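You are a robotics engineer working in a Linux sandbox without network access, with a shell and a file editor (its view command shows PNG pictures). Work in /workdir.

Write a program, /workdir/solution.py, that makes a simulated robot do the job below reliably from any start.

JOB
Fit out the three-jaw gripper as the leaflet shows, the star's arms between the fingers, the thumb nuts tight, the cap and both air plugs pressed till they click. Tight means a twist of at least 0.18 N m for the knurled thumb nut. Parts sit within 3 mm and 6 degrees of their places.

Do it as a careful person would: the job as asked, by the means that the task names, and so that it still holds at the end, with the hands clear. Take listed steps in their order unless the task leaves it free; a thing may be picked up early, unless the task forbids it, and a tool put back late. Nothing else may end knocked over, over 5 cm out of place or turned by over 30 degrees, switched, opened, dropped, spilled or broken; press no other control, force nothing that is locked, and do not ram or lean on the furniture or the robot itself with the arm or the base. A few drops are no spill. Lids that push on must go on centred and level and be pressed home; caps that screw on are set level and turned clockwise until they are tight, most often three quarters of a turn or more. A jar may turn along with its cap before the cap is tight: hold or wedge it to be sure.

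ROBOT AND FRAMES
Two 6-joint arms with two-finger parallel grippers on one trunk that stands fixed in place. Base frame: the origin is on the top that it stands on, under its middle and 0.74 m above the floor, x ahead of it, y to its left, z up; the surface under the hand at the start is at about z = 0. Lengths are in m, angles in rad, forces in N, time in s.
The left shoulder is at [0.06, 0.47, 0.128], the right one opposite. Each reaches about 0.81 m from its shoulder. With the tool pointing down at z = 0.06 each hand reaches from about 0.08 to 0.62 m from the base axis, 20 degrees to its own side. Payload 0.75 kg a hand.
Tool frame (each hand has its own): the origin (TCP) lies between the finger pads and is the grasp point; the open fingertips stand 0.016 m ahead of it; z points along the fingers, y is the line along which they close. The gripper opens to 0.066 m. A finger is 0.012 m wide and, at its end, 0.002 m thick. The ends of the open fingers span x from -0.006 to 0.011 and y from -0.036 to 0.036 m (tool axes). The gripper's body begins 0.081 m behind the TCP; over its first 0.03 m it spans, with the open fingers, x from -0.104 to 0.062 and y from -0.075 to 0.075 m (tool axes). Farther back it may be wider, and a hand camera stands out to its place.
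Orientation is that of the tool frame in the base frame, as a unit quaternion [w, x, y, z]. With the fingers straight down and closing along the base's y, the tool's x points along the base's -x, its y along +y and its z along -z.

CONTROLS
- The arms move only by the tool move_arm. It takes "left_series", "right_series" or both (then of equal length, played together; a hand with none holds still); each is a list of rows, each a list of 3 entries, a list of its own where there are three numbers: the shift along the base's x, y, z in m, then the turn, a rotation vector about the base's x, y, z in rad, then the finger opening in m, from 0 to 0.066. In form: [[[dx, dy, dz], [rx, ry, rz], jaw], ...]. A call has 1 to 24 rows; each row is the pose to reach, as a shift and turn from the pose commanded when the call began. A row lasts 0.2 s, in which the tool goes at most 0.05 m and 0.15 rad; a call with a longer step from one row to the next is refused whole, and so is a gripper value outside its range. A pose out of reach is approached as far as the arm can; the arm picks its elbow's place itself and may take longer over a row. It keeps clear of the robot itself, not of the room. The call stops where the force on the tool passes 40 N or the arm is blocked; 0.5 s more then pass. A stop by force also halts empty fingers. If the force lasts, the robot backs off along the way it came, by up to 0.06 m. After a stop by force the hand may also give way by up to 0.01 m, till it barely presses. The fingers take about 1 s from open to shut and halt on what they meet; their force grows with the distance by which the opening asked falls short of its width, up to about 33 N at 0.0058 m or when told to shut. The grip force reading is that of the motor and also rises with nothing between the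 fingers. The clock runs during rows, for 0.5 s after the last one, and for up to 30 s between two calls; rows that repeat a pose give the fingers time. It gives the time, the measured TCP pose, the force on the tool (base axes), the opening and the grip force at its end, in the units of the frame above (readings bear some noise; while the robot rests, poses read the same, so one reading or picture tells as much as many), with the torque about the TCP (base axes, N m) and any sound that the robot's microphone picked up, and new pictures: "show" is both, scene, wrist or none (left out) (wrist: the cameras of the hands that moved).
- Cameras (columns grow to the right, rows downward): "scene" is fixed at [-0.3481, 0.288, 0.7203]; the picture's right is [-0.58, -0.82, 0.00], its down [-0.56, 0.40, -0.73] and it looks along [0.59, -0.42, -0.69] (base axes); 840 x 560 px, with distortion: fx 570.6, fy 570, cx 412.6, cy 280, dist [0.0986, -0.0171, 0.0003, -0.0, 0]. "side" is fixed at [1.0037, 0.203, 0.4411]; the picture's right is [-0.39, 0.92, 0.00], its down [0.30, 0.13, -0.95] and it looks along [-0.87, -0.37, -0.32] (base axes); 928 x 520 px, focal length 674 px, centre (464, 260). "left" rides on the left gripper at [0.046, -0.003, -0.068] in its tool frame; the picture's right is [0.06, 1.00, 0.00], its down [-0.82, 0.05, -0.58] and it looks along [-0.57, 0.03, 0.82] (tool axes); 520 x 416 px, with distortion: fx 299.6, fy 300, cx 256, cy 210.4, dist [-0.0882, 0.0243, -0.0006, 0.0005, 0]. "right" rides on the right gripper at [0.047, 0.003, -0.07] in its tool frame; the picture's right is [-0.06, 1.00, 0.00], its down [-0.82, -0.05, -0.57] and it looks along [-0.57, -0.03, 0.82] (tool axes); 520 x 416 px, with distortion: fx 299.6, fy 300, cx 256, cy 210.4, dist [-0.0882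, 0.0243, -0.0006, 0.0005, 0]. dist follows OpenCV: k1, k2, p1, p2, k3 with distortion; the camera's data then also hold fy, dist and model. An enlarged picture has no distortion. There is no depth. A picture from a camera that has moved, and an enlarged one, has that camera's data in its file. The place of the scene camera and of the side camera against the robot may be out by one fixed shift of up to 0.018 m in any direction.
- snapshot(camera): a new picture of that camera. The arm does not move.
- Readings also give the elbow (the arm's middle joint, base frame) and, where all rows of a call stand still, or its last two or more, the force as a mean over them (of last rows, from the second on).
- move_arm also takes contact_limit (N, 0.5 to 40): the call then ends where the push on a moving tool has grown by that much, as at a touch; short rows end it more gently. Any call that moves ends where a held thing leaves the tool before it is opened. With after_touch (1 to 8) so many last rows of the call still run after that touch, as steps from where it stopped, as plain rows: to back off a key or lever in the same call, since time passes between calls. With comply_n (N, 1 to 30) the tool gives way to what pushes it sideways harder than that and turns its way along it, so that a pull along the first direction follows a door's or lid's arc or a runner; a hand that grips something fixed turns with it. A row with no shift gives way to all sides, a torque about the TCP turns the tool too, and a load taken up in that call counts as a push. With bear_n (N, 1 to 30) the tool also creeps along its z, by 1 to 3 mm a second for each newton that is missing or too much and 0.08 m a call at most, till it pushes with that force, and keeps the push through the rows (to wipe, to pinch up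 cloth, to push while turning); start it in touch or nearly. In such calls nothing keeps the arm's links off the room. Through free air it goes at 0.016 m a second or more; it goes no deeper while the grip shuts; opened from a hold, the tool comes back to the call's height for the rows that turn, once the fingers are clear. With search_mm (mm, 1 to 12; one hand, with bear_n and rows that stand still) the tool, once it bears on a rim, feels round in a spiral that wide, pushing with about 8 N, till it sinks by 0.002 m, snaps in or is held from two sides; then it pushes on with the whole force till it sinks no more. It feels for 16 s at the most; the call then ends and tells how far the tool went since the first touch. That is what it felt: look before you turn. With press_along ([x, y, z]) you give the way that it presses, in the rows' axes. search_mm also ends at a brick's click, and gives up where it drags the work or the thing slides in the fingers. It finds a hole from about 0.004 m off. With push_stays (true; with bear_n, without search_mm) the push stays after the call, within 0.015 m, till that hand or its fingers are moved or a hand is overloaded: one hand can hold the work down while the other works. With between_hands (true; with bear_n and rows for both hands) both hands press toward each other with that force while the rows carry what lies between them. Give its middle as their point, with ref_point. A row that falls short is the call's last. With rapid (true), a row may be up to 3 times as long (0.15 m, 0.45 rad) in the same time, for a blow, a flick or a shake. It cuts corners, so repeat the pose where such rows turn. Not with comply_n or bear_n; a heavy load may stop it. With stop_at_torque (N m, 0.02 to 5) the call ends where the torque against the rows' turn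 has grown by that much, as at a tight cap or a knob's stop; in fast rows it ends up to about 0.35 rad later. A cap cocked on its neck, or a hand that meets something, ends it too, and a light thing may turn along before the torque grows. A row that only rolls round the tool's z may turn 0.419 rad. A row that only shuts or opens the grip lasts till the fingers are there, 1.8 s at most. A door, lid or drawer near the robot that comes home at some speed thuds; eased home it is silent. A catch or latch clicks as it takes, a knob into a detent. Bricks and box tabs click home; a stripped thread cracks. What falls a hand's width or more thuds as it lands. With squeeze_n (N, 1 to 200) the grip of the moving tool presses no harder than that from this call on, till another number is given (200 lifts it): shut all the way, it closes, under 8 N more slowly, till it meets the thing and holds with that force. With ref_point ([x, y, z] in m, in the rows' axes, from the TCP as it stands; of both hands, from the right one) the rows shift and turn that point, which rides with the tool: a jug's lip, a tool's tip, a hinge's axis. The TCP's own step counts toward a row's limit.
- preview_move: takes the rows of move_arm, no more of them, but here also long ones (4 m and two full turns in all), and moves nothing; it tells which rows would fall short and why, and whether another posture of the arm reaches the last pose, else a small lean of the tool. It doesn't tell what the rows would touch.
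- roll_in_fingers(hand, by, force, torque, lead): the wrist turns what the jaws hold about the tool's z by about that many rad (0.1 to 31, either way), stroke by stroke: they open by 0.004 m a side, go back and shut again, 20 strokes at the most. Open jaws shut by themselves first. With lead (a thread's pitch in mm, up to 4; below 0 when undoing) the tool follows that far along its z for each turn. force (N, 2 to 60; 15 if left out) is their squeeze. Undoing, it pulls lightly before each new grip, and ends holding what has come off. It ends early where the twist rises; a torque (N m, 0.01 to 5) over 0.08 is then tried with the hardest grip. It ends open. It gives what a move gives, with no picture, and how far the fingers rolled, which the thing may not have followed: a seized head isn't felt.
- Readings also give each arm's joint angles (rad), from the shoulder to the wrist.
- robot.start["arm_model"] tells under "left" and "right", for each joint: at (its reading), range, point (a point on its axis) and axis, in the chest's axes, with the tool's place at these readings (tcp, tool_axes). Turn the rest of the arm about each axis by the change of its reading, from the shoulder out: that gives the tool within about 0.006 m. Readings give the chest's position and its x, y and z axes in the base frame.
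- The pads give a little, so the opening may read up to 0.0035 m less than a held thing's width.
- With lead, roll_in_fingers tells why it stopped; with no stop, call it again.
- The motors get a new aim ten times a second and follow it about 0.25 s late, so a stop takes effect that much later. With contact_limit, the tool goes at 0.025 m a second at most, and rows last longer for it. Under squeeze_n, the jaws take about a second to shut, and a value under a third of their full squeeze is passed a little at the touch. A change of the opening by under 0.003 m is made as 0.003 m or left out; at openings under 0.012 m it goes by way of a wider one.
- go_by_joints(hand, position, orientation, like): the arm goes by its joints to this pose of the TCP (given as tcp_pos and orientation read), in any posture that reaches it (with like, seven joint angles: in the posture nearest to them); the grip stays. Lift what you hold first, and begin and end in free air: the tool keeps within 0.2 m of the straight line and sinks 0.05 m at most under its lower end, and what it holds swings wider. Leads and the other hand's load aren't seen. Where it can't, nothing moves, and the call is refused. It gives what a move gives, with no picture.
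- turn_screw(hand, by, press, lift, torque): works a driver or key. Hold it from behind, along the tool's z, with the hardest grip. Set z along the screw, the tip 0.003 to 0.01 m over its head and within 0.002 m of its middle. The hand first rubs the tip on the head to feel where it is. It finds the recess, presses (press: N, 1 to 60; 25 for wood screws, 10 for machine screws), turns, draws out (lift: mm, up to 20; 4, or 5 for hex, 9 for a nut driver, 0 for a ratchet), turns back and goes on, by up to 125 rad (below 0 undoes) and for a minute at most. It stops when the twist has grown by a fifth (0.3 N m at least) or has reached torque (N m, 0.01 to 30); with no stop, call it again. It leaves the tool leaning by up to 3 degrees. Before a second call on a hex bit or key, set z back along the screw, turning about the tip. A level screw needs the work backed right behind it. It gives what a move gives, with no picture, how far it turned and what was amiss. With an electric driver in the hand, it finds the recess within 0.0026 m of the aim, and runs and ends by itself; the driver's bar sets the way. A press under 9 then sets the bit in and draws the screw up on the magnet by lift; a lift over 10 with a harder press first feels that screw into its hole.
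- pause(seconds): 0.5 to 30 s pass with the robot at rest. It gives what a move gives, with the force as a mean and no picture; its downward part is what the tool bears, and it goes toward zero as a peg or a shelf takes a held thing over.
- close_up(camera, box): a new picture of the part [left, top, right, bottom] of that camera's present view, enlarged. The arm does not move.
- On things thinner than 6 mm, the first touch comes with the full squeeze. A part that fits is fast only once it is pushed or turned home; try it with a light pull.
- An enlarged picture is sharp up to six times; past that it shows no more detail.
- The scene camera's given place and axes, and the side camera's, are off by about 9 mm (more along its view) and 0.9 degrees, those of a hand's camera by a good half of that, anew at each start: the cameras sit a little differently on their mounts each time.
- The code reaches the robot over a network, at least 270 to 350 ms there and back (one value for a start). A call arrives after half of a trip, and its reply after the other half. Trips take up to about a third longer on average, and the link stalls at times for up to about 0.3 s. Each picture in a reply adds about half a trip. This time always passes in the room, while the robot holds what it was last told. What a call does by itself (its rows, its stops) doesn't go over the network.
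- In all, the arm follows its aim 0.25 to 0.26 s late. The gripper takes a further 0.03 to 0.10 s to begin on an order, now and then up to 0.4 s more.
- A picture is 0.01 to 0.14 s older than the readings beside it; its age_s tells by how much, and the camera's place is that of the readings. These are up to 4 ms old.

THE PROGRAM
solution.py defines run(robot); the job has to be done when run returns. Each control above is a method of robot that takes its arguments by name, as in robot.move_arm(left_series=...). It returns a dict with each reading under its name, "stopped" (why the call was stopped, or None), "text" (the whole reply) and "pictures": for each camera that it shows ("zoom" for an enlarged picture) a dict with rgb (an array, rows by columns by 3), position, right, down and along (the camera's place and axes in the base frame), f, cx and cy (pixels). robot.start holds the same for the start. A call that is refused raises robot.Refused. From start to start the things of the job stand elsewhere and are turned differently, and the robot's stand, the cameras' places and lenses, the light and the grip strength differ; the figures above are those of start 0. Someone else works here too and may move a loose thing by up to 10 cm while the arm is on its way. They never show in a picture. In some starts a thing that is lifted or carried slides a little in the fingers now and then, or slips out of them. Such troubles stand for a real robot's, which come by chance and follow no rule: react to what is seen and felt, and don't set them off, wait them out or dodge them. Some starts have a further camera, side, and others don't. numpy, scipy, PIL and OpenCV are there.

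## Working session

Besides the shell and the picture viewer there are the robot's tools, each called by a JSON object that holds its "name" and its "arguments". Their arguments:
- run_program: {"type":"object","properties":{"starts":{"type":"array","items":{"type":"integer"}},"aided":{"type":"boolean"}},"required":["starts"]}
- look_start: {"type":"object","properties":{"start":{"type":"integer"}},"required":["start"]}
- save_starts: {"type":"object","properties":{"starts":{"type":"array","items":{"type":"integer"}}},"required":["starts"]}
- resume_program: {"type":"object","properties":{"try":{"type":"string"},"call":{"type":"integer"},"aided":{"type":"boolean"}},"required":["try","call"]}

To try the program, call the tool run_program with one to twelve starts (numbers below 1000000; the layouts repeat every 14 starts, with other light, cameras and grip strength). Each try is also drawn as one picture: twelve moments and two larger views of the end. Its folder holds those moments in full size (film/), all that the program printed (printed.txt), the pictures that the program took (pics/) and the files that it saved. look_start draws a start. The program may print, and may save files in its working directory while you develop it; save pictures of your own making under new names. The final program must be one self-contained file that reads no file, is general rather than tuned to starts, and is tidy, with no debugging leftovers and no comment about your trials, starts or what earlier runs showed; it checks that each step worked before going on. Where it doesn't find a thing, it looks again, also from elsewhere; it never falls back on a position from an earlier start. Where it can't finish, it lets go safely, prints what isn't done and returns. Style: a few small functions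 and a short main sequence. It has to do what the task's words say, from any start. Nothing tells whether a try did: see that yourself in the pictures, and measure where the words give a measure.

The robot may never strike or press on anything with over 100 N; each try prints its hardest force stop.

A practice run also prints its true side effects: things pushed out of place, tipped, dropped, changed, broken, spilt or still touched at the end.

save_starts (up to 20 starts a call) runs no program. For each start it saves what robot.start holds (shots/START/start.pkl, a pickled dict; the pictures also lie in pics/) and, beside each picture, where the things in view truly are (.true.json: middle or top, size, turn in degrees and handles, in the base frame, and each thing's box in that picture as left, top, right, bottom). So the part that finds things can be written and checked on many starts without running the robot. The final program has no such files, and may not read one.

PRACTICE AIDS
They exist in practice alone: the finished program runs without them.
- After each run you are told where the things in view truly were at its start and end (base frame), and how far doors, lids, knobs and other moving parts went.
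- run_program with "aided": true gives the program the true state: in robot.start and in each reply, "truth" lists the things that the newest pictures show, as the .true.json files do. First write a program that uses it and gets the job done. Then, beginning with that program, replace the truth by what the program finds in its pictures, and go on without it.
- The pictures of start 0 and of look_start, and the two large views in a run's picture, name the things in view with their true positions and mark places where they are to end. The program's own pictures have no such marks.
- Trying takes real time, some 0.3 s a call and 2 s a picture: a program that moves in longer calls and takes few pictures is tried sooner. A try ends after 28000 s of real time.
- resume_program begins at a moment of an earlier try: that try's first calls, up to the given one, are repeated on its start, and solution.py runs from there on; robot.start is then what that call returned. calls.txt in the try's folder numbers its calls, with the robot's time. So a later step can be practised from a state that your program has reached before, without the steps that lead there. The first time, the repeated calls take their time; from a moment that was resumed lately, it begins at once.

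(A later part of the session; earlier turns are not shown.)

```bash
cd /workdir; cat dev/src/00_geometry.py dev/src/10_models.py dev/src/15_parts.py
```

```text
"""Fits out the three-jaw gripper (here called the chuck, to tell it from the robot's hands).

Lengths are in mm. The world frame is the chuck's: its origin is on the table under the post, and
x points at the air ports. Things are found by fitting models of their edges to the hand cameras'
pictures, and each arm learns the error of its readings by looking at the chuck.
"""
import re
from contextlib import suppress
from functools import lru_cache

import cv2
import numpy as np
from numpy.linalg import inv, norm
from scipy.optimize import least_squares
from scipy.spatial import ConvexHull
from scipy.spatial.transform import Rotation


class Failed(Exception):
    """A step did not work."""


# ---------------------------------------------------------------- poses and shapes

def pose(at=(0, 0, 0), turn=(0, 0, 0)):
    """The 4 x 4 pose with this place and rotation vector."""
    T = np.eye(4)
    T[:3, :3], T[:3, 3] = cv2.Rodrigues(np.array(turn, float))[0], at
    return T


def placed(at=(0, 0, 0), yaw=0, pitch=0):
    """The pose at a place, turned about z and then about its own y, in degrees."""
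    return pose(at, (0, 0, np.radians(yaw))) @ pose(turn=(0, np.radians(pitch), 0))


def framed(at, axes):
    """The pose at a place in m with these three axes."""
    u, _, v = np.linalg.svd(np.transpose(axes))
    T = pose(np.multiply(at, 1000))
    T[:3, :3] = u @ v
    return T


def apply(T, points):
    return np.asarray(points, float) @ T[:3, :3].T + T[:3, 3]


def rotvec(T):
    return Rotation.from_matrix(T[:3, :3]).as_rotvec()


def twist(T, origin):
    """The shift and the rotation vector that lead from one pose to another."""
    return np.r_[T[:3, 3] - origin[:3, 3], rotvec(T @ inv(origin))]


def angle(T, origin):
    return np.degrees(norm(twist(T, origin)[3:]))


def raised(T, height):
    return pose((0, 0, height)) @ T


def heading(vector):
    return np.degrees(np.arctan2(vector[1], vector[0]))


def lean(T):
    """How many degrees the z axis of a pose is off the vertical."""
    return np.degrees(np.arccos(np.clip(T[2, 2], -1, 1)))


def line(a, b, n):
    """n samples of a straight edge, each a point and a direction."""
    a, step = np.array(a, float), np.subtract(b, a)
    return np.c_[a + np.outer((np.arange(n) + .5) / n, step), np.tile(step / norm(step), (n, 1))]


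def circle(x, y, z, r, n):
    a = np.arange(n) * 2 * np.pi / n
    return np.c_[x + r * np.cos(a), y + r * np.sin(a), z + 0 * a, -np.sin(a), np.cos(a), 0 * a]


class Solid:
    """A convex body with sampled edges. Without corners it is edges only and hides nothing."""

    def __init__(self, corners=(), edges=(), barrel=None):
        self.corners, self.edges, self.barrel = np.reshape(corners, (-1, 3)), list(edges), barrel
        self.planes = np.array([[0, 0, 0, 1e3]])
        if len(corners):
            self.planes = np.unique(ConvexHull(corners).equations.round(6), axis=0)

    def outside(self, points):
        """How far each point lies outside each face."""
        return points @ self.planes[:, :3].T + self.planes[:, 3]

    def hides(self, points, eye):
        a, b = self.outside(points) + .08, self.outside(eye) + .08
        t = a / (a - b + 1e-12)
        return np.where(b <= a, t, 0).max(1) < np.minimum(np.where(b > a, t, 1).min(1), 1)


def box(x0, x1, y, z0, z1, yaw=0, n=(24, 14, 6)):
    c = apply(placed(yaw=yaw), [(a, b, z) for a in (x0, x1) for b in (-y, y) for z in (z0, z1)])
    return Solid(c, [line(c[i], c[i + k], m) for k, m in zip((4, 2, 1), n)
                     for i in range(8) if not i & k])


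def rod(r, z0, z1, out=0, yaw=0, n=48):
    x, y, _ = apply(placed(yaw=yaw), (out, 0, 0))
    corners = np.concatenate([circle(x, y, z, r, 20)[:, :3] for z in (z0, z1)])
    return Solid(corners, [circle(x, y, z, r, n) for z in (z0, z1)], (x, y, r, z0, z1, n // 3))


def ring(r, z, out=0, yaw=0, n=48):
    x, y, _ = apply(placed(yaw=yaw), (out, 0, 0))
    return Solid(edges=[circle(x, y, z, r, n)])


def hidden(model, points, eye):
    return np.any([solid.hides(points, eye) for solid in model], axis=0)


def edges(model, eye):
    """The samples of all edges of a model, with the outlines of its round parts from the eye."""
    found = []
    for solid in model:
        found += solid.edges
        if solid.barrel:
            x, y, r, z0, z1, n = solid.barrel
            away = eye[:2] - (x, y)
            for side in (1, -1):
                a = np.radians(heading(away)) + side * np.arccos(r / max(norm(away), r))
                at = x + r * np.cos(a), y + r * np.sin(a)
                found.append(line((*at, z0), (*at, z1), n))
    return np.concatenate(found)


def cloud(model):
    return edges(model, np.array([0, 0, 1e3]))[:, :3]


def seen_edges(model, T, covers=()):
    """The edges that a camera sees of a model at T, behind (model, pose) pairs that may cover it."""
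    found = edges(model, inv(T)[:3, 3])
    for cover, at in [(model, T), *covers]:
        found = found[~hidden(cover, apply(inv(at) @ T, found[:, :3]), inv(at)[:3, 3])]
    return found


# ---------------------------------------------------------------- the things of the job

JAWS, PORTS = (60, 180, 300), (-14.74, 14.74)
STUD, PORT = 69, 78.6
CHUCK = [box(-85, 85, 85, 0, 10, n=(20, 20, 1)), box(50, 89, 34, 44.6, 74.8),
         rod(61.5, 37.6, 81.4, n=120), ring(60.5, 82.4, n=120),
         rod(5, 82.4, 113.8, n=24), rod(3.5, 113.8, 122, n=24)]
for jaw in JAWS:
    CHUCK += [box(26.7, 82.6, 12.35, 68.3, 90, jaw, (36, 20, 6)),
              rod(3, 90, 112, STUD, jaw, 18), rod(2.9, 90, 100.7, 50, jaw, 12),
              ring(3.6, 82.7, 50, jaw + 46, 12), ring(3.6, 82.7, 50, jaw + 74, 12)]
for port in PORTS:
    CHUCK += [ring(8.55, 74.8, PORT, port, 32), ring(3.95, 74.8, PORT, port, 24)]


@lru_cache
def fingers(gap):
    """The hand's two fingers in its tool frame, with the edges that its camera sees."""
    both = []
    for side in (1, -1):
        c = np.array([(x, side * (gap / 2 - .1 + y), 16 - back) for back in (0, 25, 70)
                      for x in (8.5 + .173 * back, -1.5 - .356 * back)
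                      for y in (.1 * back, 1.6 + .504 * back)])
        both.append(Solid(c, [line(c[0], c[2], 20), line(c[0], c[1], 6),
                              line(c[2], c[6], 30), line(c[1], c[5], 30)]))
    return both


HAND = [box(-34, 34, 75, -111, -81), box(30, 60, 13, -95, -64), box(-104, 34, 26, -200, -84)]
PAD = np.array([3.5, 0, 11])        # the point of the tool that is brought to a part's pinch
TRUNK = [rod(48, 0, 50, -15), box(-50, 15, 32, 50, 105),
         Solid(np.r_[circle(-20, 0, 100, 20, 12), circle(-125, 0, 480, 20, 12)][:, :3],
               [line(p[:3], p[:3] + (-105, 0, 380), 50) for p in circle(-20, 0, 100, 20, 12)])]


def down(at, yaw, pitch=0):
    """The pose of a tool that points down, with its camera looking along the heading yaw."""
    return placed(at, yaw, 180 + pitch)


class Part:
    """A kind of part. Its frame has its origin under the hole or stem that it is fitted by.

    turns: how many turns about its z leave it alike
    pinches: the places where fingertips can take it, each with the tool's heading and the width
    rests: the ways in which it can lie on the table, as (roll, pitch) in degrees, upright first
    entry: the height of its origin as it first meets the chuck
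    push: the force within which it has to click, if it does
    """

    def __init__(self, name, colour, model, turns, pinches, rests, entry, push=None):
        self.name, self.colour, self.model = name, colour, model
        self.rests, self.entry, self.push = rests, entry, push
        self.twins = [placed(yaw=yaw) for yaw in range(0, 360, 360 // turns)]
        self.grips = [(down(at, yaw, pitch) @ pose(-PAD), width)
                      for at, yaw, width in pinches for pitch in range(-180, 180, 10)]
        self.leanings = [(0, pitch) for pitch in (35, 55, 110, 130, 150) if turns > 3]
        self.points = cloud(model)
        self.middle = self.points.mean(0)
        self.size = 2 * norm(self.points - self.middle, axis=1).max()

    def lowest(self, T):
        return apply(T, self.points)[:, 2].min()

    def lying(self, rest, yaw):
        """Its pose as it rests on the table with its middle over the origin."""
        T = placed(yaw=yaw) @ pose(turn=np.radians([*rest, 0])) @ pose(-self.middle)
        return raised(T, -self.lowest(T))


SPRING = Part("spring", "green", [rod(9.4, .5, 17.5), ring(7.5, 17.3)],
              24, [((0, 0, 9.5), 0, 19)], [(0, 0), (0, 90)], 123)
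STAR = Part("star", "yellow",
            [rod(14, 0, 12), ring(6, 12)] + [box(10, 47.4, 6.2, .5, 11.5, jaw + 60) for jaw in JAWS],
            3, [((26, 0, 8), yaw, 13) for yaw in (0, 180)], [(0, 0)], 123)
CAP = Part("cap", "red", [rod(9, 0, 12.1), ring(7, 14.1), ring(3.8, 0, n=24)],
           24, [((0, 0, 8), 0, 18)], [(0, 0), (0, 90), (0, 180)], 123, 28)
FINGER = Part("finger", "black",
              [box(-38.8, 11.9, 10.95, 0, 11.9), box(-37.4, -27.4, 10.9, 11.9, 29.8),
               box(-38.9, -37.4, 9, 13.8, 28.8, n=(1, 14, 6)),
               ring(3.6, 11.9, 0, n=24), ring(3.6, 11.9, -19, n=24)],
              1, [((-12, 0, 8), yaw, 22) for yaw in (0, 180)],
              [(0, 0), (0, -90), (90, 0), (-90, 0), (0, 155)], 113)
FINGER.grips += [(down((-33, 0, 22), yaw, pitch) @ pose(-PAD), 11.5)    # for one that lies on its side
                 for yaw in (90, 270) for pitch in (-50, -40, 40, 50)]
NUT = Part("nut", "other",
           [rod(7.4, 0, 19.2, n=24), rod(13.1, 19.2, 29.1, n=24), ring(12, 30), ring(3.27, 30, n=24)],
           24, [((0, 0, 24), 0, 26)], [(0, 0), (0, 90), (0, 74), (0, 180)], 113)
PLUG = Part("plug", "cyan", [rod(4, 0, 16, n=24), rod(8, 16, 19), rod(6.9, 19, 31, n=24), rod(8, 31, 34)],
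            24, [((0, 0, 26), 0, 15)], [(0, 0), (0, 90), (0, 180)], 74.8, 34)

for kind, length in ((CAP, 14), (NUT, 30), (PLUG, 34)):                 # end to end, for one that is hemmed in
    kind.grips.append((pose((0, 0, length / 2), (np.pi / 2, 0, 0)) @ down((0, 0, 0), 0) @ pose(-PAD), length))

THREAD = 6      # how far a nut is screwed down, at 1 mm a turn
STEPS = [(SPRING, pose((0, 0, 82.4))), (STAR, pose((0, 0, 100.4))), (CAP, pose((0, 0, 112.4))),
         *[(FINGER, placed(yaw=jaw) @ pose((STUD, 0, 90))) for jaw in JAWS],
         *[(NUT, placed(yaw=jaw) @ pose((STUD, 0, 102 + THREAD))) for jaw in JAWS],
         *[(PLUG, placed(yaw=port) @ pose((PORT, 0, 58.8))) for port in PORTS]]
```

```bash
cd /workdir; cat dev/src/20_vision.py
```

```text
# ---------------------------------------------------------------- pictures

TABLE = np.array([.8, .76, .64])    # the colour that the table is given before colours are told apart
COLOURS = {"table": ((20, .1, .42), (75, .38, 9)), "blue": ((210.5, .3, .15), (245, 2, 9)),
           "green": ((75, .28, .1), (165, 2, 9)), "yellow": ((25, .29, .5), (80, 2, 9)),
           "red": ((-30, .38, .2), (18, 2, 9)), "cyan": ((165, .25, .2), (210.5, 2, 9)),
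           "black": ((-30, 0, 0), (330, .5, .42))}      # least and most hue, saturation and value


def grown(mask, pixels):
    return cv2.dilate(mask.astype(np.uint8), np.ones((2 * pixels + 1,) * 2)) > 0


def blobs(mask):
    """The connected pieces of a mask that are more than specks, the largest first."""
    _, labels, stats, _ = cv2.connectedComponentsWithStats(mask.astype(np.uint8))
    return [labels == k for k in np.argsort(-stats[:, -1]) if k and stats[k, -1] > 11]


class Picture:
    """A picture with its camera's data and colour gradients."""

    def __init__(self, data):
        self.rgb, self.size = data["rgb"], np.array(data["rgb"].shape[1::-1])
        self.focal = np.array([data["f"], data.get("fy", data["f"])])
        self.centre = np.array([data["cx"], data["cy"]])
        self.dist = np.array(data.get("dist", np.zeros(5)), float)
        self.read = framed(data["position"], [data["right"], data["down"], data["along"]])
        soft = cv2.GaussianBlur(16 * np.sqrt(self.rgb.astype(np.float32) + 6), (0, 0), .9)
        self.slopes = [cv2.Sobel(soft, -1, dx, 1 - dx, scale=1 / 8) for dx in (1, 0)]
        self.noise = np.median(norm(self.slopes[0], axis=2))

    def project(self, points):
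        q = points[..., :2] / np.maximum(points[..., 2:], 1)
        k1, k2, p1, p2, _ = self.dist
        r = (q * q).sum(-1, keepdims=True)
        q = q * (1 + r * (k1 + r * k2) + 2 * (q @ [p2, p1])[..., None]) + r * [p2, p1]
        return q * self.focal + self.centre

    def ground(self, camera, height):
        """For each pixel, the point of the world that it shows at a height, and its area there."""
        q = (np.stack(np.meshgrid(*map(np.arange, self.size)), -1) - self.centre) / self.focal
        q = cv2.undistortPoints(q.reshape(-1, 1, 2), np.eye(3), self.dist).reshape(q.shape)
        rays = np.dstack([q, np.ones(q.shape[:2])]) @ camera[:3, :3].T
        depth = (camera[2, 3] - height) / np.maximum(-rays[..., 2], .01)
        return camera[:3, 3] + depth[..., None] * rays, depth ** 2 / self.focal.prod()

    def outline(self, bodies, view):
        """The mask of the pixels that (model, pose) pairs cover, with the world seen as view."""
        mask = np.zeros(self.size[::-1], np.uint8)
        for model, T in bodies:
            for solid in model:
                points = apply(view @ T, cloud([solid]))
                points = points[points[:, 2] > .4 * norm(points, axis=1)]
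                if len(points):
                    cv2.fillConvexPoly(mask, cv2.convexHull(self.project(points).astype(np.int32)), 1)
        return grown(mask, 3)

    def colours(self, table):
        """The mask of each of COLOURS, and of all that is neither table nor blue, given the table's colour."""
        glare = table > 250     # what is overexposed on the table is made up from the blue
        rgb = self.rgb / np.maximum(table, glare * TABLE * table[2] / TABLE[2])
        rgb = np.maximum(rgb, glare * (self.rgb > 250).cumprod(-1) * rgb[..., 2:])
        hsv = cv2.cvtColor(cv2.GaussianBlur(np.float32(rgb * TABLE), (0, 0), .7), cv2.COLOR_RGB2HSV)
        hsv[..., 0] = (hsv[..., 0] + 30) % 360 - 30
        masks = {name: ((hsv >= low) & (hsv < high)).all(-1) for name, (low, high) in COLOURS.items()}
        return {**masks, "other": ~grown(masks["table"] | masks["blue"], 1)}

    def shows(self, pixels):
        return ((pixels > 3) & (pixels < self.size - 4)).all(-1)

    def trace(self, T, samples):
        """The pixels of edge samples, and the edges' normals there."""
        at = self.project(apply(T, samples[:, :3]))
        along = self.project(apply(T, samples[:, :3] + .1 * samples[:, 3:])) - at
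        return at, along[:, ::-1] * [1, -1] / (norm(along, axis=1, keepdims=True) + 1e-9)

    def contrast(self, gx, gy, nx, ny):
        """The gradient along a normal, and from 0 to 1 how clearly it is an edge across it."""
        across = norm(gx * nx + gy * ny, axis=-1)
        clear = np.maximum(across - 1.5 * norm(gx * ny - gy * nx, axis=-1) - self.noise, 0)
        return across, clear / (clear + 3 * self.noise + 2)

    def peaks(self, at, normal, reach):
        """The offsets and strengths of the picture's edges along each normal."""
        t = np.arange(-reach - 1, reach + 2.)
        grid = (at[:, None] + t[:, None] * normal[:, None]).astype(np.float32)
        g, strength = self.contrast(*(cv2.remap(s, grid, None, cv2.INTER_LINEAR) for s in self.slopes),
                                    *normal.T[:, :, None, None])
        a, b, c = g[:, :-2], g[:, 1:-1], g[:, 2:]
        offset = t[1:-1] + np.clip((c - a) / np.maximum(2 * (2 * b - a - c), 1e-6), -1, 1)
        return offset, strength[:, 1:-1] * ((b > a) & (b >= c))


def fit(picture, model, guess, doubt, reach, covers=(), axes=None):
    """Moves a model from a guessed pose onto the picture's edges, from up to reach mm away.

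    Poses are in the camera's frame. doubt is the guess's, in mm and degrees, along the given axes
    or the model's own. Gives the pose and, from 0 to 1, how well its edges are matched in the
    direction where that is worst.
    """
    axes = np.kron(np.eye(2), (inv(guess) @ (guess if axes is None else axes))[:3, :3])
    T, prior = guess, axes / np.r_[doubt[:3], np.radians(doubt[3:])] ** 2 @ axes.T
    for spread in np.geomspace(max(reach * picture.focal[0] / norm(T[:3, 3]) / 2, 1.5), .7, 6):
        samples = seen_edges(model, T, covers)
        samples = samples[picture.shows(picture.trace(T, samples)[0])]
        if len(samples) < 12:
            return guess, 0.
        at, normal = picture.trace(T, samples)
        offset, strength = picture.peaks(at, normal, int(2.5 * spread + 2))

        def shift(moved):
            return ((picture.project(apply(moved, samples[:, :3])) - at) * normal).sum(1)

        for _ in range(4):
            now = shift(T)
            J = np.stack([(shift(T @ pose(d[:3], d[3:])) - now) / 1e-4 for d in np.eye(6) * 1e-4], 1)
            miss = offset - now[:, None]
            pull = strength * np.exp(-.5 * (miss / spread) ** 2)
            weight = 1 / (pull.sum(1) + .25) / (4 * spread ** 2)
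            strayed = inv(guess) @ T
            d = np.linalg.solve(J.T * (weight * pull.sum(1)) @ J + prior,
                                J.T @ (weight * (pull * miss).sum(1))
                                - prior @ np.r_[strayed[:3, 3], rotvec(strayed)])
            T = T @ pose(d[:3], d[3:])
    matched = (strength * (abs(miss) < 1.2)).max(1)
    return T, np.linalg.eigvals(inv(normal.T @ normal + np.eye(2)) @ (normal.T * matched) @ normal).real.min()


def search(picture, model, guesses, shifts, blur, keep=4):
    """The best of the guessed poses, each moved by its best shift (camera's axes), by edge match."""
    width = max(blur * picture.focal[0] / norm(guesses[0][:3, 3]), 1.5)
    disc = cv2.getStructuringElement(cv2.MORPH_ELLIPSE, (2 * int(width) + 1,) * 2)
    maps = np.array([cv2.GaussianBlur(cv2.dilate(picture.contrast(*picture.slopes, *n)[1], disc),
                                      (0, 0), width / 2)
                     for n in circle(0, 0, 0, 1, 16)[:8, :2].tolist()])
    maps -= .5 * maps.mean(0)
    found = []
    for T in guesses:
        samples = seen_edges(model, T)
        samples = samples[::len(samples) // 200 + 1]
        way = np.rint(heading(picture.trace(T, samples)[1].T) / 22.5).astype(int) % 8
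        at = picture.project(apply(T, samples[:, :3]) + shifts[:, None])
        shown = picture.shows(at)
        at = np.rint(at * shown[..., None]).astype(int)
        match = (maps[way, at[..., 1], at[..., 0]] * shown).mean(1)
        found.append((match.max(), pose(shifts[match.argmax()]) @ T))
    return [T for _, T in sorted(found, key=lambda one: -one[0])[:keep]]


def grid(T, span, step):
    """Shifts that cover a square in the xy plane of a pose."""
    side = np.arange(-span, span + 1e-6, step)
    return np.array([(x, y, 0) for x in side for y in side]) @ T[:3, :3].T


def best(fits):
    return max(fits, key=lambda one: one[1])
```

```bash
cd /workdir; cat dev/src/30_arm.py dev/src/40_calib.py
```

```text
# ---------------------------------------------------------------- arms

JOINTS = [0, 1, 3, 4, 5, 6]
MARGINS = np.array([.1, .1, .3, 1.8, .03, .15])     # how far plans keep the joints from their ends
OPEN, TRAVEL, BERTH = 66, 190, 150      # widest opening, height for travel, berth given to the trunk
TOUCH = 12                              # an upward force that friction alone does not explain


class Arm:
    """One arm, with what it has learnt about the errors of its readings."""

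    def __init__(self, robot, side):
        self.robot, self.side, self.reply = robot, side, robot.start
        model, chest = robot.start["arm_model"][side], np.array(robot.start["chest position"])
        self.pivots = (np.array(model["point"])[JOINTS] + chest) * 1000
        self.axes, self.rest, self.limits = (np.array(model[k])[JOINTS] for k in ("axis", "at", "range"))
        self.rest_tool = framed(model["tcp"] + chest, model["tool_axes"])
        self.wide = Picture(robot.start["pictures"][side])
        self.eye = self.read_eye = inv(self.read) @ self.wide.read      # the camera in the tool frame
        self.base = self.mean_base = np.eye(4)                          # the base in the world frame
        self.aim, self.jaw = self.read, OPEN                            # what was last commanded
        self.offsets, self.clicked = np.zeros(6), False
        self.table = None                                               # the table's colour to its camera
        self.held = None                                                # (part, pose in the tool frame)

    def reading(self, name):
        return np.array(self.reply[f"{self.side}_{name}"])

    @property
    def read(self):
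        """The tool's pose in the base frame, as read."""
        turn = Rotation.from_quat(np.roll(self.reading("orientation"), -1)).as_rotvec()
        return pose(self.reading("tcp_pos") * 1000, turn)

    @property
    def joints(self):
        """The joint readings, made finer by the reading of the tool's pose."""
        joints = self.reading("joint angles")[JOINTS]
        T, J = self.forward(joints)
        return joints + np.linalg.solve(J, twist(self.read, T))

    @property
    def wrist(self):
        """How far the last joint has rolled the tool about its z."""
        return -self.joints[5] * np.sign(self.axes[5, 2])

    @property
    def gap(self):
        return self.reading("finger_gap") * 1000

    @property
    def push(self):
        return self.reading("contact_force")[2]

    @property
    def tool(self):
        """The tool's true pose in the world."""
        return self.base @ self.error(self.joints, self.offsets) @ self.read

    @property
    def camera(self):
        return self.tool @ self.eye

    @property
    def shoulder(self):
        return apply(self.base, self.pivots[1])

    def forward(self, joints):
        """The tool's pose in the base frame at these joint angles, and its Jacobian."""
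        T, pivots, axes = np.eye(4), [], []
        for pivot, axis, turn in zip(self.pivots, self.axes, joints - self.rest):
            pivots.append(apply(T, pivot))
            axes.append(T[:3, :3] @ axis)
            T = T @ pose(pivot, axis * turn)
            T[:3, 3] -= T[:3, :3] @ pivot
        T = T @ self.rest_tool
        return T, np.c_[np.cross(axes, T[:3, 3] - pivots), axes].T

    def error(self, joints, offsets):
        return self.forward(joints + offsets)[0] @ inv(self.forward(joints)[0])

    def solve(self, goal, margin=1):
        """The joint readings that bring the tool to a pose in the world, or None if none do well."""
        goal, joints = inv(self.base) @ goal, self.rest.copy()
        joints[5] += np.radians(heading((inv(goal) @ self.rest_tool)[:, 0])) * np.sign(self.axes[5, 2])
        for _ in range(25):
            T, J = self.forward(joints)
            step = np.linalg.solve(J, twist(goal, T))
            joints += step / max(1, abs(step).max() / .3)
            if abs(step).max() < 1e-3:
                joints = (joints - self.offsets + np.pi) % (2 * np.pi) - np.pi
                room = np.minimum(joints - self.limits[:, 0], self.limits[:, 1] - joints)
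                return joints if (room > margin * MARGINS).all() else None
        return None

    def call(self, control, **arguments):
        try:
            reply = getattr(self.robot, control)(**arguments)
        except self.robot.Refused as refusal:
            raise Failed(f"the {self.side} arm refused: {refusal}") from None
        if control != "preview_move":
            self.reply = {**self.reply, **reply}
            self.clicked |= bool(re.search("heard:.*(snap|click)", reply["text"]))
        return reply

    def series(self, aims):
        """The argument that takes the tool through these poses of the base frame, a row each."""
        steps = [twist(T, self.aim) for T in aims]
        return {f"{self.side}_series": [[(step[:3] / 1000).tolist(), step[3:].tolist(), self.jaw / 1000]
                                        for step in steps]}

    def follow(self, aims, rows=24, **options):
        """Commands poses of the base frame, so many to a call. Tells why it stopped, if it did."""
        for first in range(0, len(aims), rows):
            some = aims[first:first + rows]
            reply = self.call("move_arm", **self.series(some), **options)
            self.aim = self.read if reply["stopped"] or "out of reach" in reply["text"] else some[-1]
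            if reply["stopped"]:
                return reply["stopped"]
        return None

    def reset(self):
        """In free air, commands the pose that is read, after which the command is known exactly."""
        aim = self.read
        self.call("go_by_joints", hand=self.side, position=self.reading("tcp_pos").tolist(),
                  orientation=self.reading("orientation").tolist(), like=self.reading("joint angles").tolist())
        self.aim = aim

    def path(self, goals, step, lead=0, fade=False):
        """The poses to command for straight lines through goals in the world.

        The joints lag behind their commands. That lag is kept up, unless it is to fade on the way;
        lead is added to it.
        """
        joints, read = self.joints, self.read
        lag = np.linalg.solve(self.forward(joints)[1], twist(self.aim, read))
        rest = inv(self.error(joints, lag) @ read) @ self.aim
        way = [(joints, read[:3, 3])]
        for goal in goals:
            (joints, at), end = way[-1], self.solve(goal, .3)
            if end is None:
                raise Failed(f"the {self.side} arm cannot reach {goal[:3, 3].round()}")
            shift = self.forward(end)[0][:3, 3] - at
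            n = int(max(norm(shift) / step, abs(end - joints).sum() / .12)) + 1
            way += [(joints + t * (end - joints), at + t * shift) for t in np.arange(1, n + 1) / n]
        aims = []
        for k, (joints, at) in enumerate(way[1:], 2):
            T = self.forward(joints + lag * (1 - fade * k / len(way)) + lead)[0]
            aims.append(pose(at - self.forward(joints)[0][:3, 3]) @ T @ rest)
        return aims

    def move(self, *goals, step=35, lead=0, fade=False):
        stopped = self.follow(self.path(goals, step, lead, fade))
        if stopped:
            raise Failed(f"the {self.side} arm {stopped}")

    def route(self, goal):
        """The stops on a way to a pose from above, over the chuck and well round the trunk."""
        def clear(T):
            away = T[:2, 3] - self.base[:2, 3]
            return pose((*away * max(BERTH / norm(away) - 1, 0), 0)) @ T

        height = max(TRAVEL, self.tool[2, 3], goal[2, 3])
        first, last = (raised(T, height - T[2, 3]) for T in (self.tool, goal))
        ends = [self.solve(clear(T)) for T in (first, last)]
        halfway = self.base @ self.forward(np.mean([self.joints if end is None else end for end in ends], 0))[0]
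        halfway[:3, 3] = (clear(first) + clear(last))[:3, 3] / 2
        stops = [first, clear(first), clear(halfway), clear(last), last]
        if norm(first[:2, 3] - last[:2, 3]) < 30 and angle(first, last) < 30:
            stops = [first, last]
        return [T for T in map(self.within_reach, stops) if T is not None] + [goal]

    def within_reach(self, T):
        """A pose, drawn toward the shoulder if the arm needs that, or None."""
        inward = placed(yaw=self.outward(T[:3, 3]))[:3, 0]
        tries = (pose(-inward * back) @ T for back in range(0, 160, 20))
        return next((T for T in tries if self.solve(T) is not None), None)

    def travel(self, goal):
        self.move(*self.route(goal), fade=True)

    def clear_rows(self, aims):
        """Through how many of these commands the robot would go without falling short."""
        short = aims and re.search(r"short: rows? (\d+)", self.call("preview_move", **self.series(aims))["text"])
        return int(short[1]) - 1 if short else len(aims)

    def allows(self, goal):
        """Whether the robot, which keeps clear of itself, would go to a pose."""
        aims = self.path(self.route(goal), 100, fade=True)
        aims = aims[::-(len(aims) // 12 + 1)][::-1]
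        return self.clear_rows(aims) == len(aims)

    def settle(self, goal, within, tries=6):
        """Corrects the tool's pose until it is this near to a goal, or it bears on something."""
        for _ in range(tries):
            tool = self.tool
            miss = twist(goal, tool)
            near = norm(miss[:2]) < within and -1.5 * within < miss[2] < 3 and norm(miss[3:]) < .02
            if near or self.push > TOUCH:
                return
            shift = .7 * miss[:3] * (1, 1, not 0 < miss[2] < 3)
            self.move(pose(tool[:3, 3] + shift, .7 * miss[3:]) @ pose(-tool[:3, 3]) @ tool, step=4)

    def close_in(self, goal):
        """Brings the tool along its z to a pose, unless it meets something."""
        self.move(goal @ pose((0, 0, -24)))
        self.settle(goal @ pose((0, 0, -24)), 2.2, 3)
        if self.push < TOUCH:
            self.move(goal @ pose((0, 0, -5)), step=6)
            self.settle(goal, 1.2)

    def ease(self):
        """Takes the push off whatever the hand bears on."""
        for _ in range(4):
            if self.push > 6:
                self.follow([pose(self.reading("contact_force") / (5, 5, 1.7)) @ self.aim])

    def rise(self, height):
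        """Lifts straight up. The joints that stick as they turn back are given a start."""
        self.move(raised(self.tool, height), step=6, lead=(0, -.025, -.011, 0, .003, 0))

    def roll(self, turn, step, **options):
        """Turns the tool about its z by the wrist alone. Tells why it stopped, if it did."""
        n = int(abs(turn) / step) + 1
        aims = [self.aim @ pose(turn=(0, 0, turn * k / n)) for k in range(1, n + 1)]
        return self.follow(aims, min(int(3 / step), 24), **options)

    def grip(self, opening):
        self.jaw = opening
        self.follow([self.aim])

    def look(self, at=None, span=None):
        """A picture from the hand: the whole view, or enlarged to span mm round a point in the world."""
        if at is None:
            return Picture(self.call("snapshot", camera=self.side)["pictures"][self.side])
        at = apply(inv(self.camera), at)
        half = np.clip(span * self.wide.focal[0] / at[2] / self.wide.size[1], .17, 1) * self.wide.size / 2
        middle = np.clip(self.wide.project(at), half, self.wide.size - half)
        window = np.r_[middle - half, middle + half].astype(int).tolist()
        return Picture(self.call("close_up", camera=self.side, box=window)["pictures"]["zoom"])

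    def covers(self, others=()):
        """The fingers and other (model, pose) pairs that may hide things, in the camera's frame."""
        view = inv(self.camera)
        return [(fingers(round(self.gap - 1)), inv(self.eye))] + [(model, view @ T) for model, T in others]

    def outward(self, at):
        """The heading from the shoulder to a point."""
        return heading(np.subtract(at[:2], self.shoulder[:2]))

    def around(self, swing, out, height, pitch=0):
        """A pose of the tool, swing degrees from straight ahead toward the other arm."""
        yaw = -swing * np.sign(self.pivots[1, 1])
        return self.base @ placed((*self.pivots[1, :2], 0), yaw) @ down((out, 0, height), 0, pitch)

    def park(self):
        self.travel(self.around(25, 230, 230))


# ---------------------------------------------------------------- calibration

def find_fingertips(arm):
    """Sets the camera's place on the tool by where it sees the open fingers."""
    picture, model = arm.look(apply(arm.tool, (3, 0, 16)), 100), fingers(arm.gap)
    guesses = [inv(arm.read_eye) @ pose((0, 0, z)) for z in range(-9, 10, 3)]
    T, match = best(fit(picture, model, T, (6, 6, 6, .15, .15, .15), 2)
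                    for T in search(picture, model, guesses, grid(guesses[0], 14, 1), .8))
    if match > .55:
        arm.eye = inv(T)
    return match > .55


def find_chuck(arm, span, yaws):
    """The chuck's pose in the camera's frame from a rough idea of it, or None."""
    picture, guess = arm.look(), inv(arm.camera)
    found = search(picture, CHUCK, [guess @ placed(yaw=yaw) for yaw in yaws], grid(guess, span, 4), 2.5)
    T, _ = best(fit(picture, CHUCK, T, (30, 30, 15, 5, 5, 5), 10, arm.covers()) for T in found)
    T, match = best(fit(picture, CHUCK, T @ placed(yaw=yaw), (30, 30, 15, 5, 5, 5), 3, arm.covers())
                    for yaw in (0, 120, 240))
    return (T, picture) if match > .4 else None


def adjust(arm, sightings, eye):
    """Fits the base's place, the joints' offsets and the camera's mount to sightings of the chuck."""
    def unpack(x):
        base = pose(x[:3], (0, 0, x[3]))
        return base, np.r_[0, x[4:9]], pose(np.add(x[9:12], (0, 0, 16)), x[12:]) @ pose((0, 0, -16)) @ eye

    def misses(x):
        base, offsets, mount = unpack(x)
        found = [[x[2] / 1.5], x[4:9] / (.015, .015, .06, .06, .03), x[9:12] / .4, x[12:] / .008]
        for joints, read, chuck in sightings:
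            T = base @ arm.error(joints, offsets) @ read @ mount @ chuck
            found += [(apply(T, (0, 0, 90)) - (0, 0, 90)) / .25, rotvec(T) / .003]
        return np.concatenate(found)

    joints, read, chuck = sightings[0]
    rough = inv(read @ eye @ chuck)
    start = np.r_[rough[:2, 3], 0, np.radians(heading(rough[:, 0])), np.zeros(11)]
    solution = least_squares(misses, start, x_scale="jac", loss="soft_l1", f_scale=2).x
    arm.base, arm.offsets, arm.eye = unpack(solution)
    arm.mean_base = arm.base


def calibrate(arm, other):
    """Finds the chuck and learns the arm's errors from views of it in several postures."""
    arm.reset()
    for swing in (25, 45, 5):
        arm.travel(arm.around(swing, 230, 200, 15))
        if find_fingertips(arm):
            break
    else:
        raise Failed(f"the {arm.side} camera does not show the fingertips")
    eye, sightings = arm.eye, []
    for swing, out in ((85, 310), (70, 340), (75, 400), (55, 370)):
        arm.base = arm.mean_base = pose((-150, 0, 0)) if other is None else other.base
        arm.travel(arm.around(swing, out, 280, 10))
        seen = find_chuck(arm, *((120, range(-180, 180, 6)) if other is None else (60, (-6, 0, 6))))
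        if seen:
            break
    else:
        raise Failed("the chuck was not found")
    for view in ((0, 40, 200, 0), (70, 45, 170, 0), (-50, 50, 190, 0), (0, 130, 210, -25), None):
        if seen:
            sightings.append((arm.joints, seen[1].read @ inv(arm.read_eye), seen[0]))
            adjust(arm, sightings, eye)
        if view:
            turn, back, height, pitch = view
            yaw = arm.outward((0, 0)) + turn * np.sign(arm.pivots[1, 1])
            arm.travel(placed((20, 0, 0), yaw) @ down((-back + 30, 0, height), 0, pitch))
            seen = find_chuck(arm, 16, (-3, 0, 3))
    if len(sightings) < 4:
        raise Failed(f"the {arm.side} arm could not be calibrated")
```

```bash
cd /workdir; cat dev/src/50_bench.py dev/src/60_plan.py
```

```text
# ---------------------------------------------------------------- finding the parts

NEAR, FAR = np.array([-225, -560]), np.array([345, 560])    # the table in front of the leaflet
CELLS = np.moveaxis(np.mgrid[NEAR[0]:FAR[0]:4, NEAR[1]:FAR[1]:4, 6:7][..., 0], 0, -1).astype(float)
VIEWS = [[(80, 230), (50, 230), (65, 140)], [(65, 360), (100, 300), (30, 360), (110, 150), (10, 170)]]


class Thing:
    """A part that lies somewhere."""

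    def __init__(self, part, T):
        self.part, self.pose = part, T
        self.middle, self.body = apply(T, part.middle), (part.model, T)


class Bench:
    """What is known of the table, and which arm works over it."""

    def __init__(self, arms):
        self.arms, self.arm = arms, arms[-1]
        left, right = (arm.shoulder for arm in arms)
        middle = np.mean([arm.pivots[1] for arm in arms], 0)
        self.base = placed((left + right) / 2, heading(left - right) - 90) @ pose(-middle)
        self.loose, self.fitted = [], []
        self.vain = []                                      # poses at which a hand failed to grip
        self.ground = np.full(CELLS.shape[:2], np.nan)      # how high each cell seems to be covered

    def use(self, arm):
        if arm is not self.arm:
            self.arm.park()
        self.arm, arm.base = arm, arm.mean_base
        return arm

    def fixtures(self):
        return [(CHUCK, np.eye(4)), (TRUNK, self.base)] + [thing.body for thing in self.fitted]

    def loose_ones(self, part):
        return [thing for thing in self.loose if thing.part is part]

    def missing(self, part):
        known = [thing.part for thing in self.loose + self.fitted]
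        return [kind for kind, _ in STEPS].count(part) > known.count(part)


def likeliest(arm, picture, part, tries, reach, bodies, axes):
    """Fits a part from several (guess, doubt, favour) tries, with poses in the camera's frame.

    Gives the likeliest pose in the world, how well its edges match, and from 0 to 1 how much more
    of the part's colour lies within its outline than round it.
    """
    coloured, covers, found = picture.colours(arm.table)[part.colour], arm.covers(bodies), []
    for guess, doubt, favour in tries:
        T, match = fit(picture, part.model, guess, doubt, reach, covers, axes)
        body = picture.outline([(part.model, T)], np.eye(4))
        border = grown(body, int(4 * picture.focal[0] / norm(T[:3, 3]))) & ~body
        colour = max(np.subtract(*((coloured & area).sum() / (area.sum() + 1) for area in (body, border))), 0)
        T = arm.camera @ T
        likely = favour * match * (colour + .4) ** 2 / (1 + (min(part.lowest(T), 0) / 10) ** 2)
        found.append(((T, match, colour), likely))
    return best(found)[0]


def recognise(bench, part, at, floor, expected=None):
    """The part near a point, from a close-up, whichever way it lies on a floor that high, or None."""
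    arm, tries = bench.arm, []
    picture, view = arm.look(at, part.size + 40), inv(arm.camera)
    level, leaning = (8, 8, 8, .03, .03, 8), (8, 8, 8, 15, 15, 8)
    for rests, favour in ((part.rests[:1], 1.1), (part.rests[1:], .9), (part.leanings, None)):
        guesses = [view @ pose((at[0], at[1], floor)) @ part.lying(rest, yaw) for rest in rests
                   for yaw in range(0, 360 // (1 if rest[1] % 180 else len(part.twins)), 10)]
        found = search(picture, part.model, guesses, grid(view, 24, 2), 2, 3) if rests else []
        tries += [(T, level, favour) for T in found if favour] + [(T, leaning, .75) for T in found]
    if expected is not None:
        for T in search(picture, part.model, [view @ expected], grid(view, 14, 1), 1):
            tries += [(T, level, 1.15), (T, leaning, .8)]
    T, match, colour = likeliest(arm, picture, part, tries, 5, bench.fixtures(), view)
    if match < .28 or match * (colour + .3 * (expected is not None)) < .17:
        return None
    ray = T[:3, 3] - arm.camera[:3, 3]
    return Thing(part, pose(ray / ray[2] * max(-part.lowest(T), 0)) @ T)


def scan(bench):
    """Takes a wide picture, looks closely at what may be missing parts, and maps the ground."""
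    arm = bench.arm
    picture, view = arm.look(), inv(arm.camera)
    spots, areas = picture.ground(arm.camera, 18)
    table = ((spots[..., :2] > NEAR) & (spots[..., :2] < FAR)).all(-1) & (areas < 3)
    free = table & ~picture.outline(bench.fixtures(), view)
    shades = picture.rgb[free]
    arm.table = np.median(shades[shades[:, 1] > np.percentile(shades[:, 1], 90) / 2], 0)
    masks = picture.colours(arm.table)
    rim = grown(np.pad(~np.ones(picture.size[::-1] - 2, bool), 1, constant_values=True), 1)
    for blob in blobs(masks["black"] & ~picture.outline(bench.fixtures(), view)):
        if (blob & rim).any():
            rim = rim | grown(blob, 2)
    free &= ~picture.outline([thing.body for thing in bench.loose], view)
    for part in (STAR, SPRING, CAP, PLUG, FINGER, NUT):
        for blob in blobs(grown(masks[part.colour], 1) & free & ~rim)[:8]:
            while bench.missing(part) and .04 < areas[blob & free].sum() / part.size ** 2 < 3:
                if (grown(blob, 1) & rim).any():
                    break
                thing = recognise(bench, part, spots[blob & free].mean(0), 6)
                if not thing or any(norm(thing.middle - other.middle) < 12 for other in bench.loose):
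                    break
                bench.loose.append(thing)
                free &= ~picture.outline([thing.body], view)
    heights = np.where(masks["table"], 0, np.where(masks["other"], 20, 9)).astype(np.float32)
    heights[~free | rim] = np.nan
    cells = apply(view, CELLS)
    seen = cv2.remap(heights, picture.project(cells).astype(np.float32), None, cv2.INTER_NEAREST,
                     borderValue=np.nan)
    np.copyto(bench.ground, seen, where=np.isfinite(seen) & (cells[..., 2] > 0))


def survey(bench, wanted):
    """Looks over the table, from more and more places, until there is a part of the wanted kind."""
    for views in VIEWS:
        for arm in sorted(bench.arms, key=lambda arm: arm is not bench.arm):
            for swing, out in views:
                if bench.loose_ones(wanted) and (views is not VIEWS[0] or bench.fitted):
                    return
                bench.use(arm).jaw = OPEN
                arm.travel(arm.around(swing, out, 305))
                scan(bench)


# ---------------------------------------------------------------- planning

def obstacles(bench, skip=None):
    """Points that the hand must not meet, points that it had better keep away from, and vain poses."""
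    covered = bench.ground > 0
    hard = [apply(T, cloud(model)) for model, T in bench.fixtures()]
    soft = [apply(thing.pose, thing.part.points) for thing in bench.loose if thing is not skip]
    ground = np.c_[CELLS[covered][:, :2], bench.ground[covered]]
    return np.concatenate(hard), np.concatenate([ground, *soft]), bench.vain


def room(solids, tool, points):
    """How far the solids of a hand stay from these points, up to 30 mm."""
    local = apply(inv(tool), points)
    local = local[(abs(local) < (135, 105, 230)).all(1) & (local[:, 2] < 46)]
    return min(solid.outside(local).max(1).min(initial=30) for solid in solids)


def effort(arm, tool, width, hard, soft, vain):
    """What speaks against holding something that wide at a pose: infinite where it cannot be done."""
    tilt, solids = 180 - lean(tool), fingers(width + 10) + HAND
    corners = apply(tool, np.concatenate([solid.corners for solid in solids]))
    tried = any(norm(T[:3, 3] - tool[:3, 3]) < 12 and angle(T, tool) < 25 for T in vain)
    if tilt > 52 or corners[:, 2].min() < .5 or tried:
        return np.inf
    clear = room(solids, tool, hard)
    joints = arm.solve(tool) if clear > 1 else None
    if joints is None or arm.solve(raised(tool, 70)) is None:
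        return np.inf
    crowded = min(clear, room(solids, tool, soft))
    leaflet = max(0, (NEAR[0] + 30 - corners[:, 2] / 2 - corners[:, 0]).max())
    reach = norm(apply(tool, (0, 0, -200)) - arm.shoulder)
    return ((tilt / 20) ** 2 + abs(joints[5]) * .7 + (reach / 540) ** 12 + (200 / reach) ** 6
            + 30 / (max(crowded, 0) + 2) + 3 * max(-crowded, 0) + leaflet / 8)


def choices(arm, places, grip, width):
    """The (pose, obstacles, thing) places at which a grip can be held, each after its effort, best first."""
    rated = [(effort(arm, T @ grip, width, *around), T, thing) for T, around, thing in places]
    return sorted((one for one in rated if one[0] < np.inf), key=lambda one: one[0])


def plan(bench, things, targets):
    """The best way to bring one of some like things to one of the targets, or None.

    Gives the arm, the grip, its width, the thing, the pose by which it is taken and the target.
    """
    part, ways = things[0].part, []
    sources = [(thing.pose @ twin, around, thing) for thing in things
               for around in [obstacles(bench, thing)] for twin in part.twins]
    around = obstacles(bench)
    for arm in bench.arms:
        for grip, width in part.grips:
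            takes = choices(arm, sources, grip, width)
            puts = takes and choices(arm, [(T, around, None) for T in targets], grip, width)
            ways.append((arm, grip, width, takes, puts))
    for _ in range(40):
        ways = [way for way in ways if way[3] and way[4]]
        if not ways:
            break
        arm, grip, width, takes, puts = min(ways, key=lambda way: way[3][0][0] + way[4][0][0])
        refused = next((some for some in (puts, takes) if not bench.use(arm).allows(some[0][1] @ grip)), None)
        if refused is None:
            return arm, grip, width, takes[0][2], takes[0][1], puts[0][1]
        del refused[0]
    return None


def free_places(bench, part, rest):
    """Poses in which a part can be put down on bare table, as near to both arms as may be."""
    bare = 4 * cv2.distanceTransform(np.pad(bench.ground == 0, 1).astype(np.uint8), cv2.DIST_L2, 3)[1:-1, 1:-1]
    spots, places = CELLS[bare > part.size / 2 + 18] * (1, 1, 0), []
    for thing in bench.loose:
        spots = spots[norm(spots - thing.middle, axis=1) > (part.size + thing.part.size) / 2 + 25]
    for _ in range(4):
        if not len(spots):
            break
        spot = spots[np.max([norm(spots - arm.shoulder, axis=1) for arm in bench.arms], 0).argmin()]
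        places += [pose(spot) @ part.lying(rest, yaw) @ twin for yaw in range(0, 360, 20)
                   for twin in part.twins[::6 if rest[1] % 180 else 24]]
        spots = spots[norm(spots - spot, axis=1) > 80]
    return places
```

```bash
cd /workdir; cat dev/src/70_work.py
```

```text
# ---------------------------------------------------------------- handling

def sight(arm, part, guesses, span, doubt, bodies=(), axes=None):
    """A part's pose in the world from a close-up and rough poses, with its match in edges and colour."""
    picture, view = arm.look(apply(guesses[0], part.middle), part.size + 2 * span), inv(arm.camera)
    axes, guesses = view if axes is None else view @ axes, [view @ T for T in guesses]
    tries = [(T, doubt, 1) for T in search(picture, part.model, guesses, grid(axes, span, 1), .8)]
    return likeliest(arm, picture, part, [(guesses[0], doubt, 1.4), *tries], 2.5, bodies, axes)


def inspect(arm):
    """Finds how the held part sits in the fingers."""
    part, held = arm.held
    if arm.gap < 5:
        raise Failed(f"the {part.name} slipped out")
    guesses = [arm.tool @ placed(PAD, 0, pitch) @ pose(-PAD) @ held for pitch in (0, -12, 12, -25, 25)]
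    T, match, _ = sight(arm, part, guesses, 5, (2, 1, 2, 2, 5, 2), axes=arm.tool)
    if match > .25:
        arm.held = part, inv(arm.tool) @ T


def trim(bench, at):
    """Makes the world agree with the chuck as the hand sees it now near a point."""
    arm = bench.arm
    picture = arm.look(at, 110)
    others = bench.fixtures()[2:] + [(part.model, arm.tool @ T) for part, T in filter(None, [arm.held])]
    T, match = fit(picture, CHUCK, inv(arm.camera), (3, 3, 3, .3, .3, .3), 3, arm.covers(others))
    if match > .3:
        arm.base = inv(arm.camera @ T) @ arm.base


def pick(bench, arm, grip, width, thing, T):
    """Takes a thing that was last seen at T."""
    part = thing.part
    bench.use(arm).jaw = width + 16
    arm.travel(T @ grip @ pose((0, 0, -55)))
    bench.loose.remove(thing)
    seen = recognise(bench, part, thing.middle, part.lowest(T), T)
    if seen is None:
        raise Failed(f"the {part.name} is no longer there")
    now = min((seen.pose @ twin for twin in part.twins), key=lambda now: angle(now, T))
    if angle(now, T) > 15 or norm(seen.middle - thing.middle) > 15:
        bench.loose.append(seen)
        return False
    tool = now @ grip
    bench.vain.append(tool)
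    arm.close_in(tool)
    if arm.tool[2, 3] > tool[2, 3] + 3.5:
        raise Failed(f"the fingers met something beside the {part.name}")
    arm.ease()
    arm.grip(0)
    if not -4.5 < arm.gap - width < 3.5:
        raise Failed(f"the fingers did not close well on the {part.name}")
    bench.vain.clear()
    arm.held = part, inv(arm.tool) @ now
    arm.rise(40)
    inspect(arm)
    return True


def let_go(arm):
    """Opens the fingers a little and leaves upward."""
    arm.ease()
    arm.held = None
    arm.grip(min(arm.gap + 18, OPEN))
    arm.rise(45)


def set_down(bench, target):
    """Puts the held part on the table."""
    arm = bench.arm
    part, tool = arm.held[0], target @ inv(arm.held[1])
    arm.travel(raised(tool, 25))
    inspect(arm)
    tool = target @ inv(arm.held[1])
    arm.move(raised(tool, 6), step=6)
    arm.settle(raised(tool, -2), 1.5)
    bench.loose.append(Thing(part, arm.tool @ arm.held[1]))
    let_go(arm)


def steer(arm, goal, sink, slack):
    """A step down that also draws the held part to within slack of the upright line through its goal."""
    T = arm.tool @ arm.held[1]
    miss = twist(goal, T)
    shift = .6 * miss[:2] * max(1 - slack / (norm(miss[:2]) + 1e-6), 0)
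    arm.move(pose(T[:3, 3] + (*shift, -sink), .6 * miss[3:]) @ pose(-T[:3, 3]) @ arm.tool)


def lower(arm, goal):
    """Brings the held part down into its place. Tells whether it got there, and clicked if it has to."""
    part, waits = arm.held[0], 0
    for _ in range(50):
        at = (arm.tool @ arm.held[1])[:3, 3]
        over, home = at[2] - part.entry, at[2] < goal[2, 3] + (5 if part.push else 2.5)
        if part.push and arm.clicked:
            return True
        if arm.push > ((part.push or 8) if home else TOUCH):
            return home and not part.push
        if arm.gap < 5:
            break
        wait = 0 < over < 5 and norm(at[:2] - goal[:2, 3]) > .6 and waits < 8
        waits += wait
        steer(arm, goal, .3 if wait else 5 if over > 10 else 2.5 if over > -3 else 3.5, .6 * (over < -3))
    return False


def insert(bench, goal):
    """Fits the held part to the chuck, and lets go of it."""
    arm, part = bench.arm, bench.arm.held[0]
    mouth, arm.clicked = np.r_[goal[:2, 3], part.entry], False
    arm.travel(raised(goal, part.entry + 38 - goal[2, 3]) @ inv(arm.held[1]))
    arm.move(raised(goal, part.entry + 22 - goal[2, 3]) @ inv(arm.held[1]))
    for aside in (0, 0, 0, 1, -1) * 2:
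        inspect(arm)
        trim(bench, mouth)
        if lower(arm, pose(arm.tool[:3, 0] * (aside, aside, 0)) @ goal):
            return let_go(arm)
        arm.ease()
        arm.rise(part.entry + 18 - (arm.tool @ arm.held[1])[2, 3])
    raise Failed(f"the {part.name} does not go in")


def seated(bench, part, goal, travel=0):
    """Looks whether a part sits at its goal, or up to travel mm lower. Sitting badly, it is loose."""
    guesses = [raised(goal, -drop) for drop in range(0, travel + 1, 3)]
    T, match, colour = sight(bench.arm, part, guesses, 4, (3, 3, 4, 3, 3, 5), bench.fixtures())
    there = match > .42 or match > .2 and colour > .25
    bench.loose = [thing for thing in bench.loose if norm(thing.pose[:3, 3] - goal[:3, 3]) > 18]
    turned = lean(T) if len(part.twins) > 3 else min(angle(T @ twin, goal) for twin in part.twins)
    askew = match > .4 and (norm(T[:2, 3] - goal[:2, 3]) > 3.5 or T[2, 3] > goal[2, 3] + 3.5 or turned > 5)
    if there and (not bench.arm.clicked if part.push else askew):
        bench.loose.append(Thing(part, T))
        return False
    return there


def overlook(bench):
    """Takes the hand to where its camera sees the whole chuck."""
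    arm = bench.arm
    arm.jaw = OPEN
    arm.travel(placed((20, 0, 0), arm.outward((0, 0))) @ down((-10, 0, 215), 0))
    arm.reset()
    trim(bench, (0, 0, 90))


def free_hand(bench):
    """After a failure: puts down what the hand holds, and forgets what may have been disturbed."""
    arm = bench.arm
    if arm.held and arm.gap > 5:
        part, held = arm.held
        for rest in part.rests:
            places = [(T, obstacles(bench), None) for T in free_places(bench, part, rest)]
            for _, target, _ in choices(arm, places, inv(held), round(arm.gap))[:1]:
                return set_down(bench, target)
    arm.held = None
    if arm.tool[2, 3] < TRAVEL - 30:
        let_go(arm)


def bring(bench, part, goal):
    """One go at a step: fits a part, or moves it to where that can be done. Tells whether it is fitted."""
    if not bench.loose_ones(part):
        survey(bench, part)
    things = bench.loose_ones(part)
    if not things:
        raise Failed(f"no {part.name} was found")
    way = plan(bench, things, [goal @ twin for twin in part.twins])
    if way:
        if not pick(bench, *way[:-1]):
            return False
        insert(bench, way[-1])
        if not seated(bench, part, goal):
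            raise Failed(f"the {part.name} does not sit well")
        return True
    for rest in part.rests:
        way = plan(bench, things, free_places(bench, part, rest))
        if way:
            if pick(bench, *way[:-1]):
                set_down(bench, way[-1])
            return False
    bench.loose = [thing for thing in bench.loose if thing not in things]
    bench.vain.clear()
    raise Failed(f"no hand can take the {part.name}")
```

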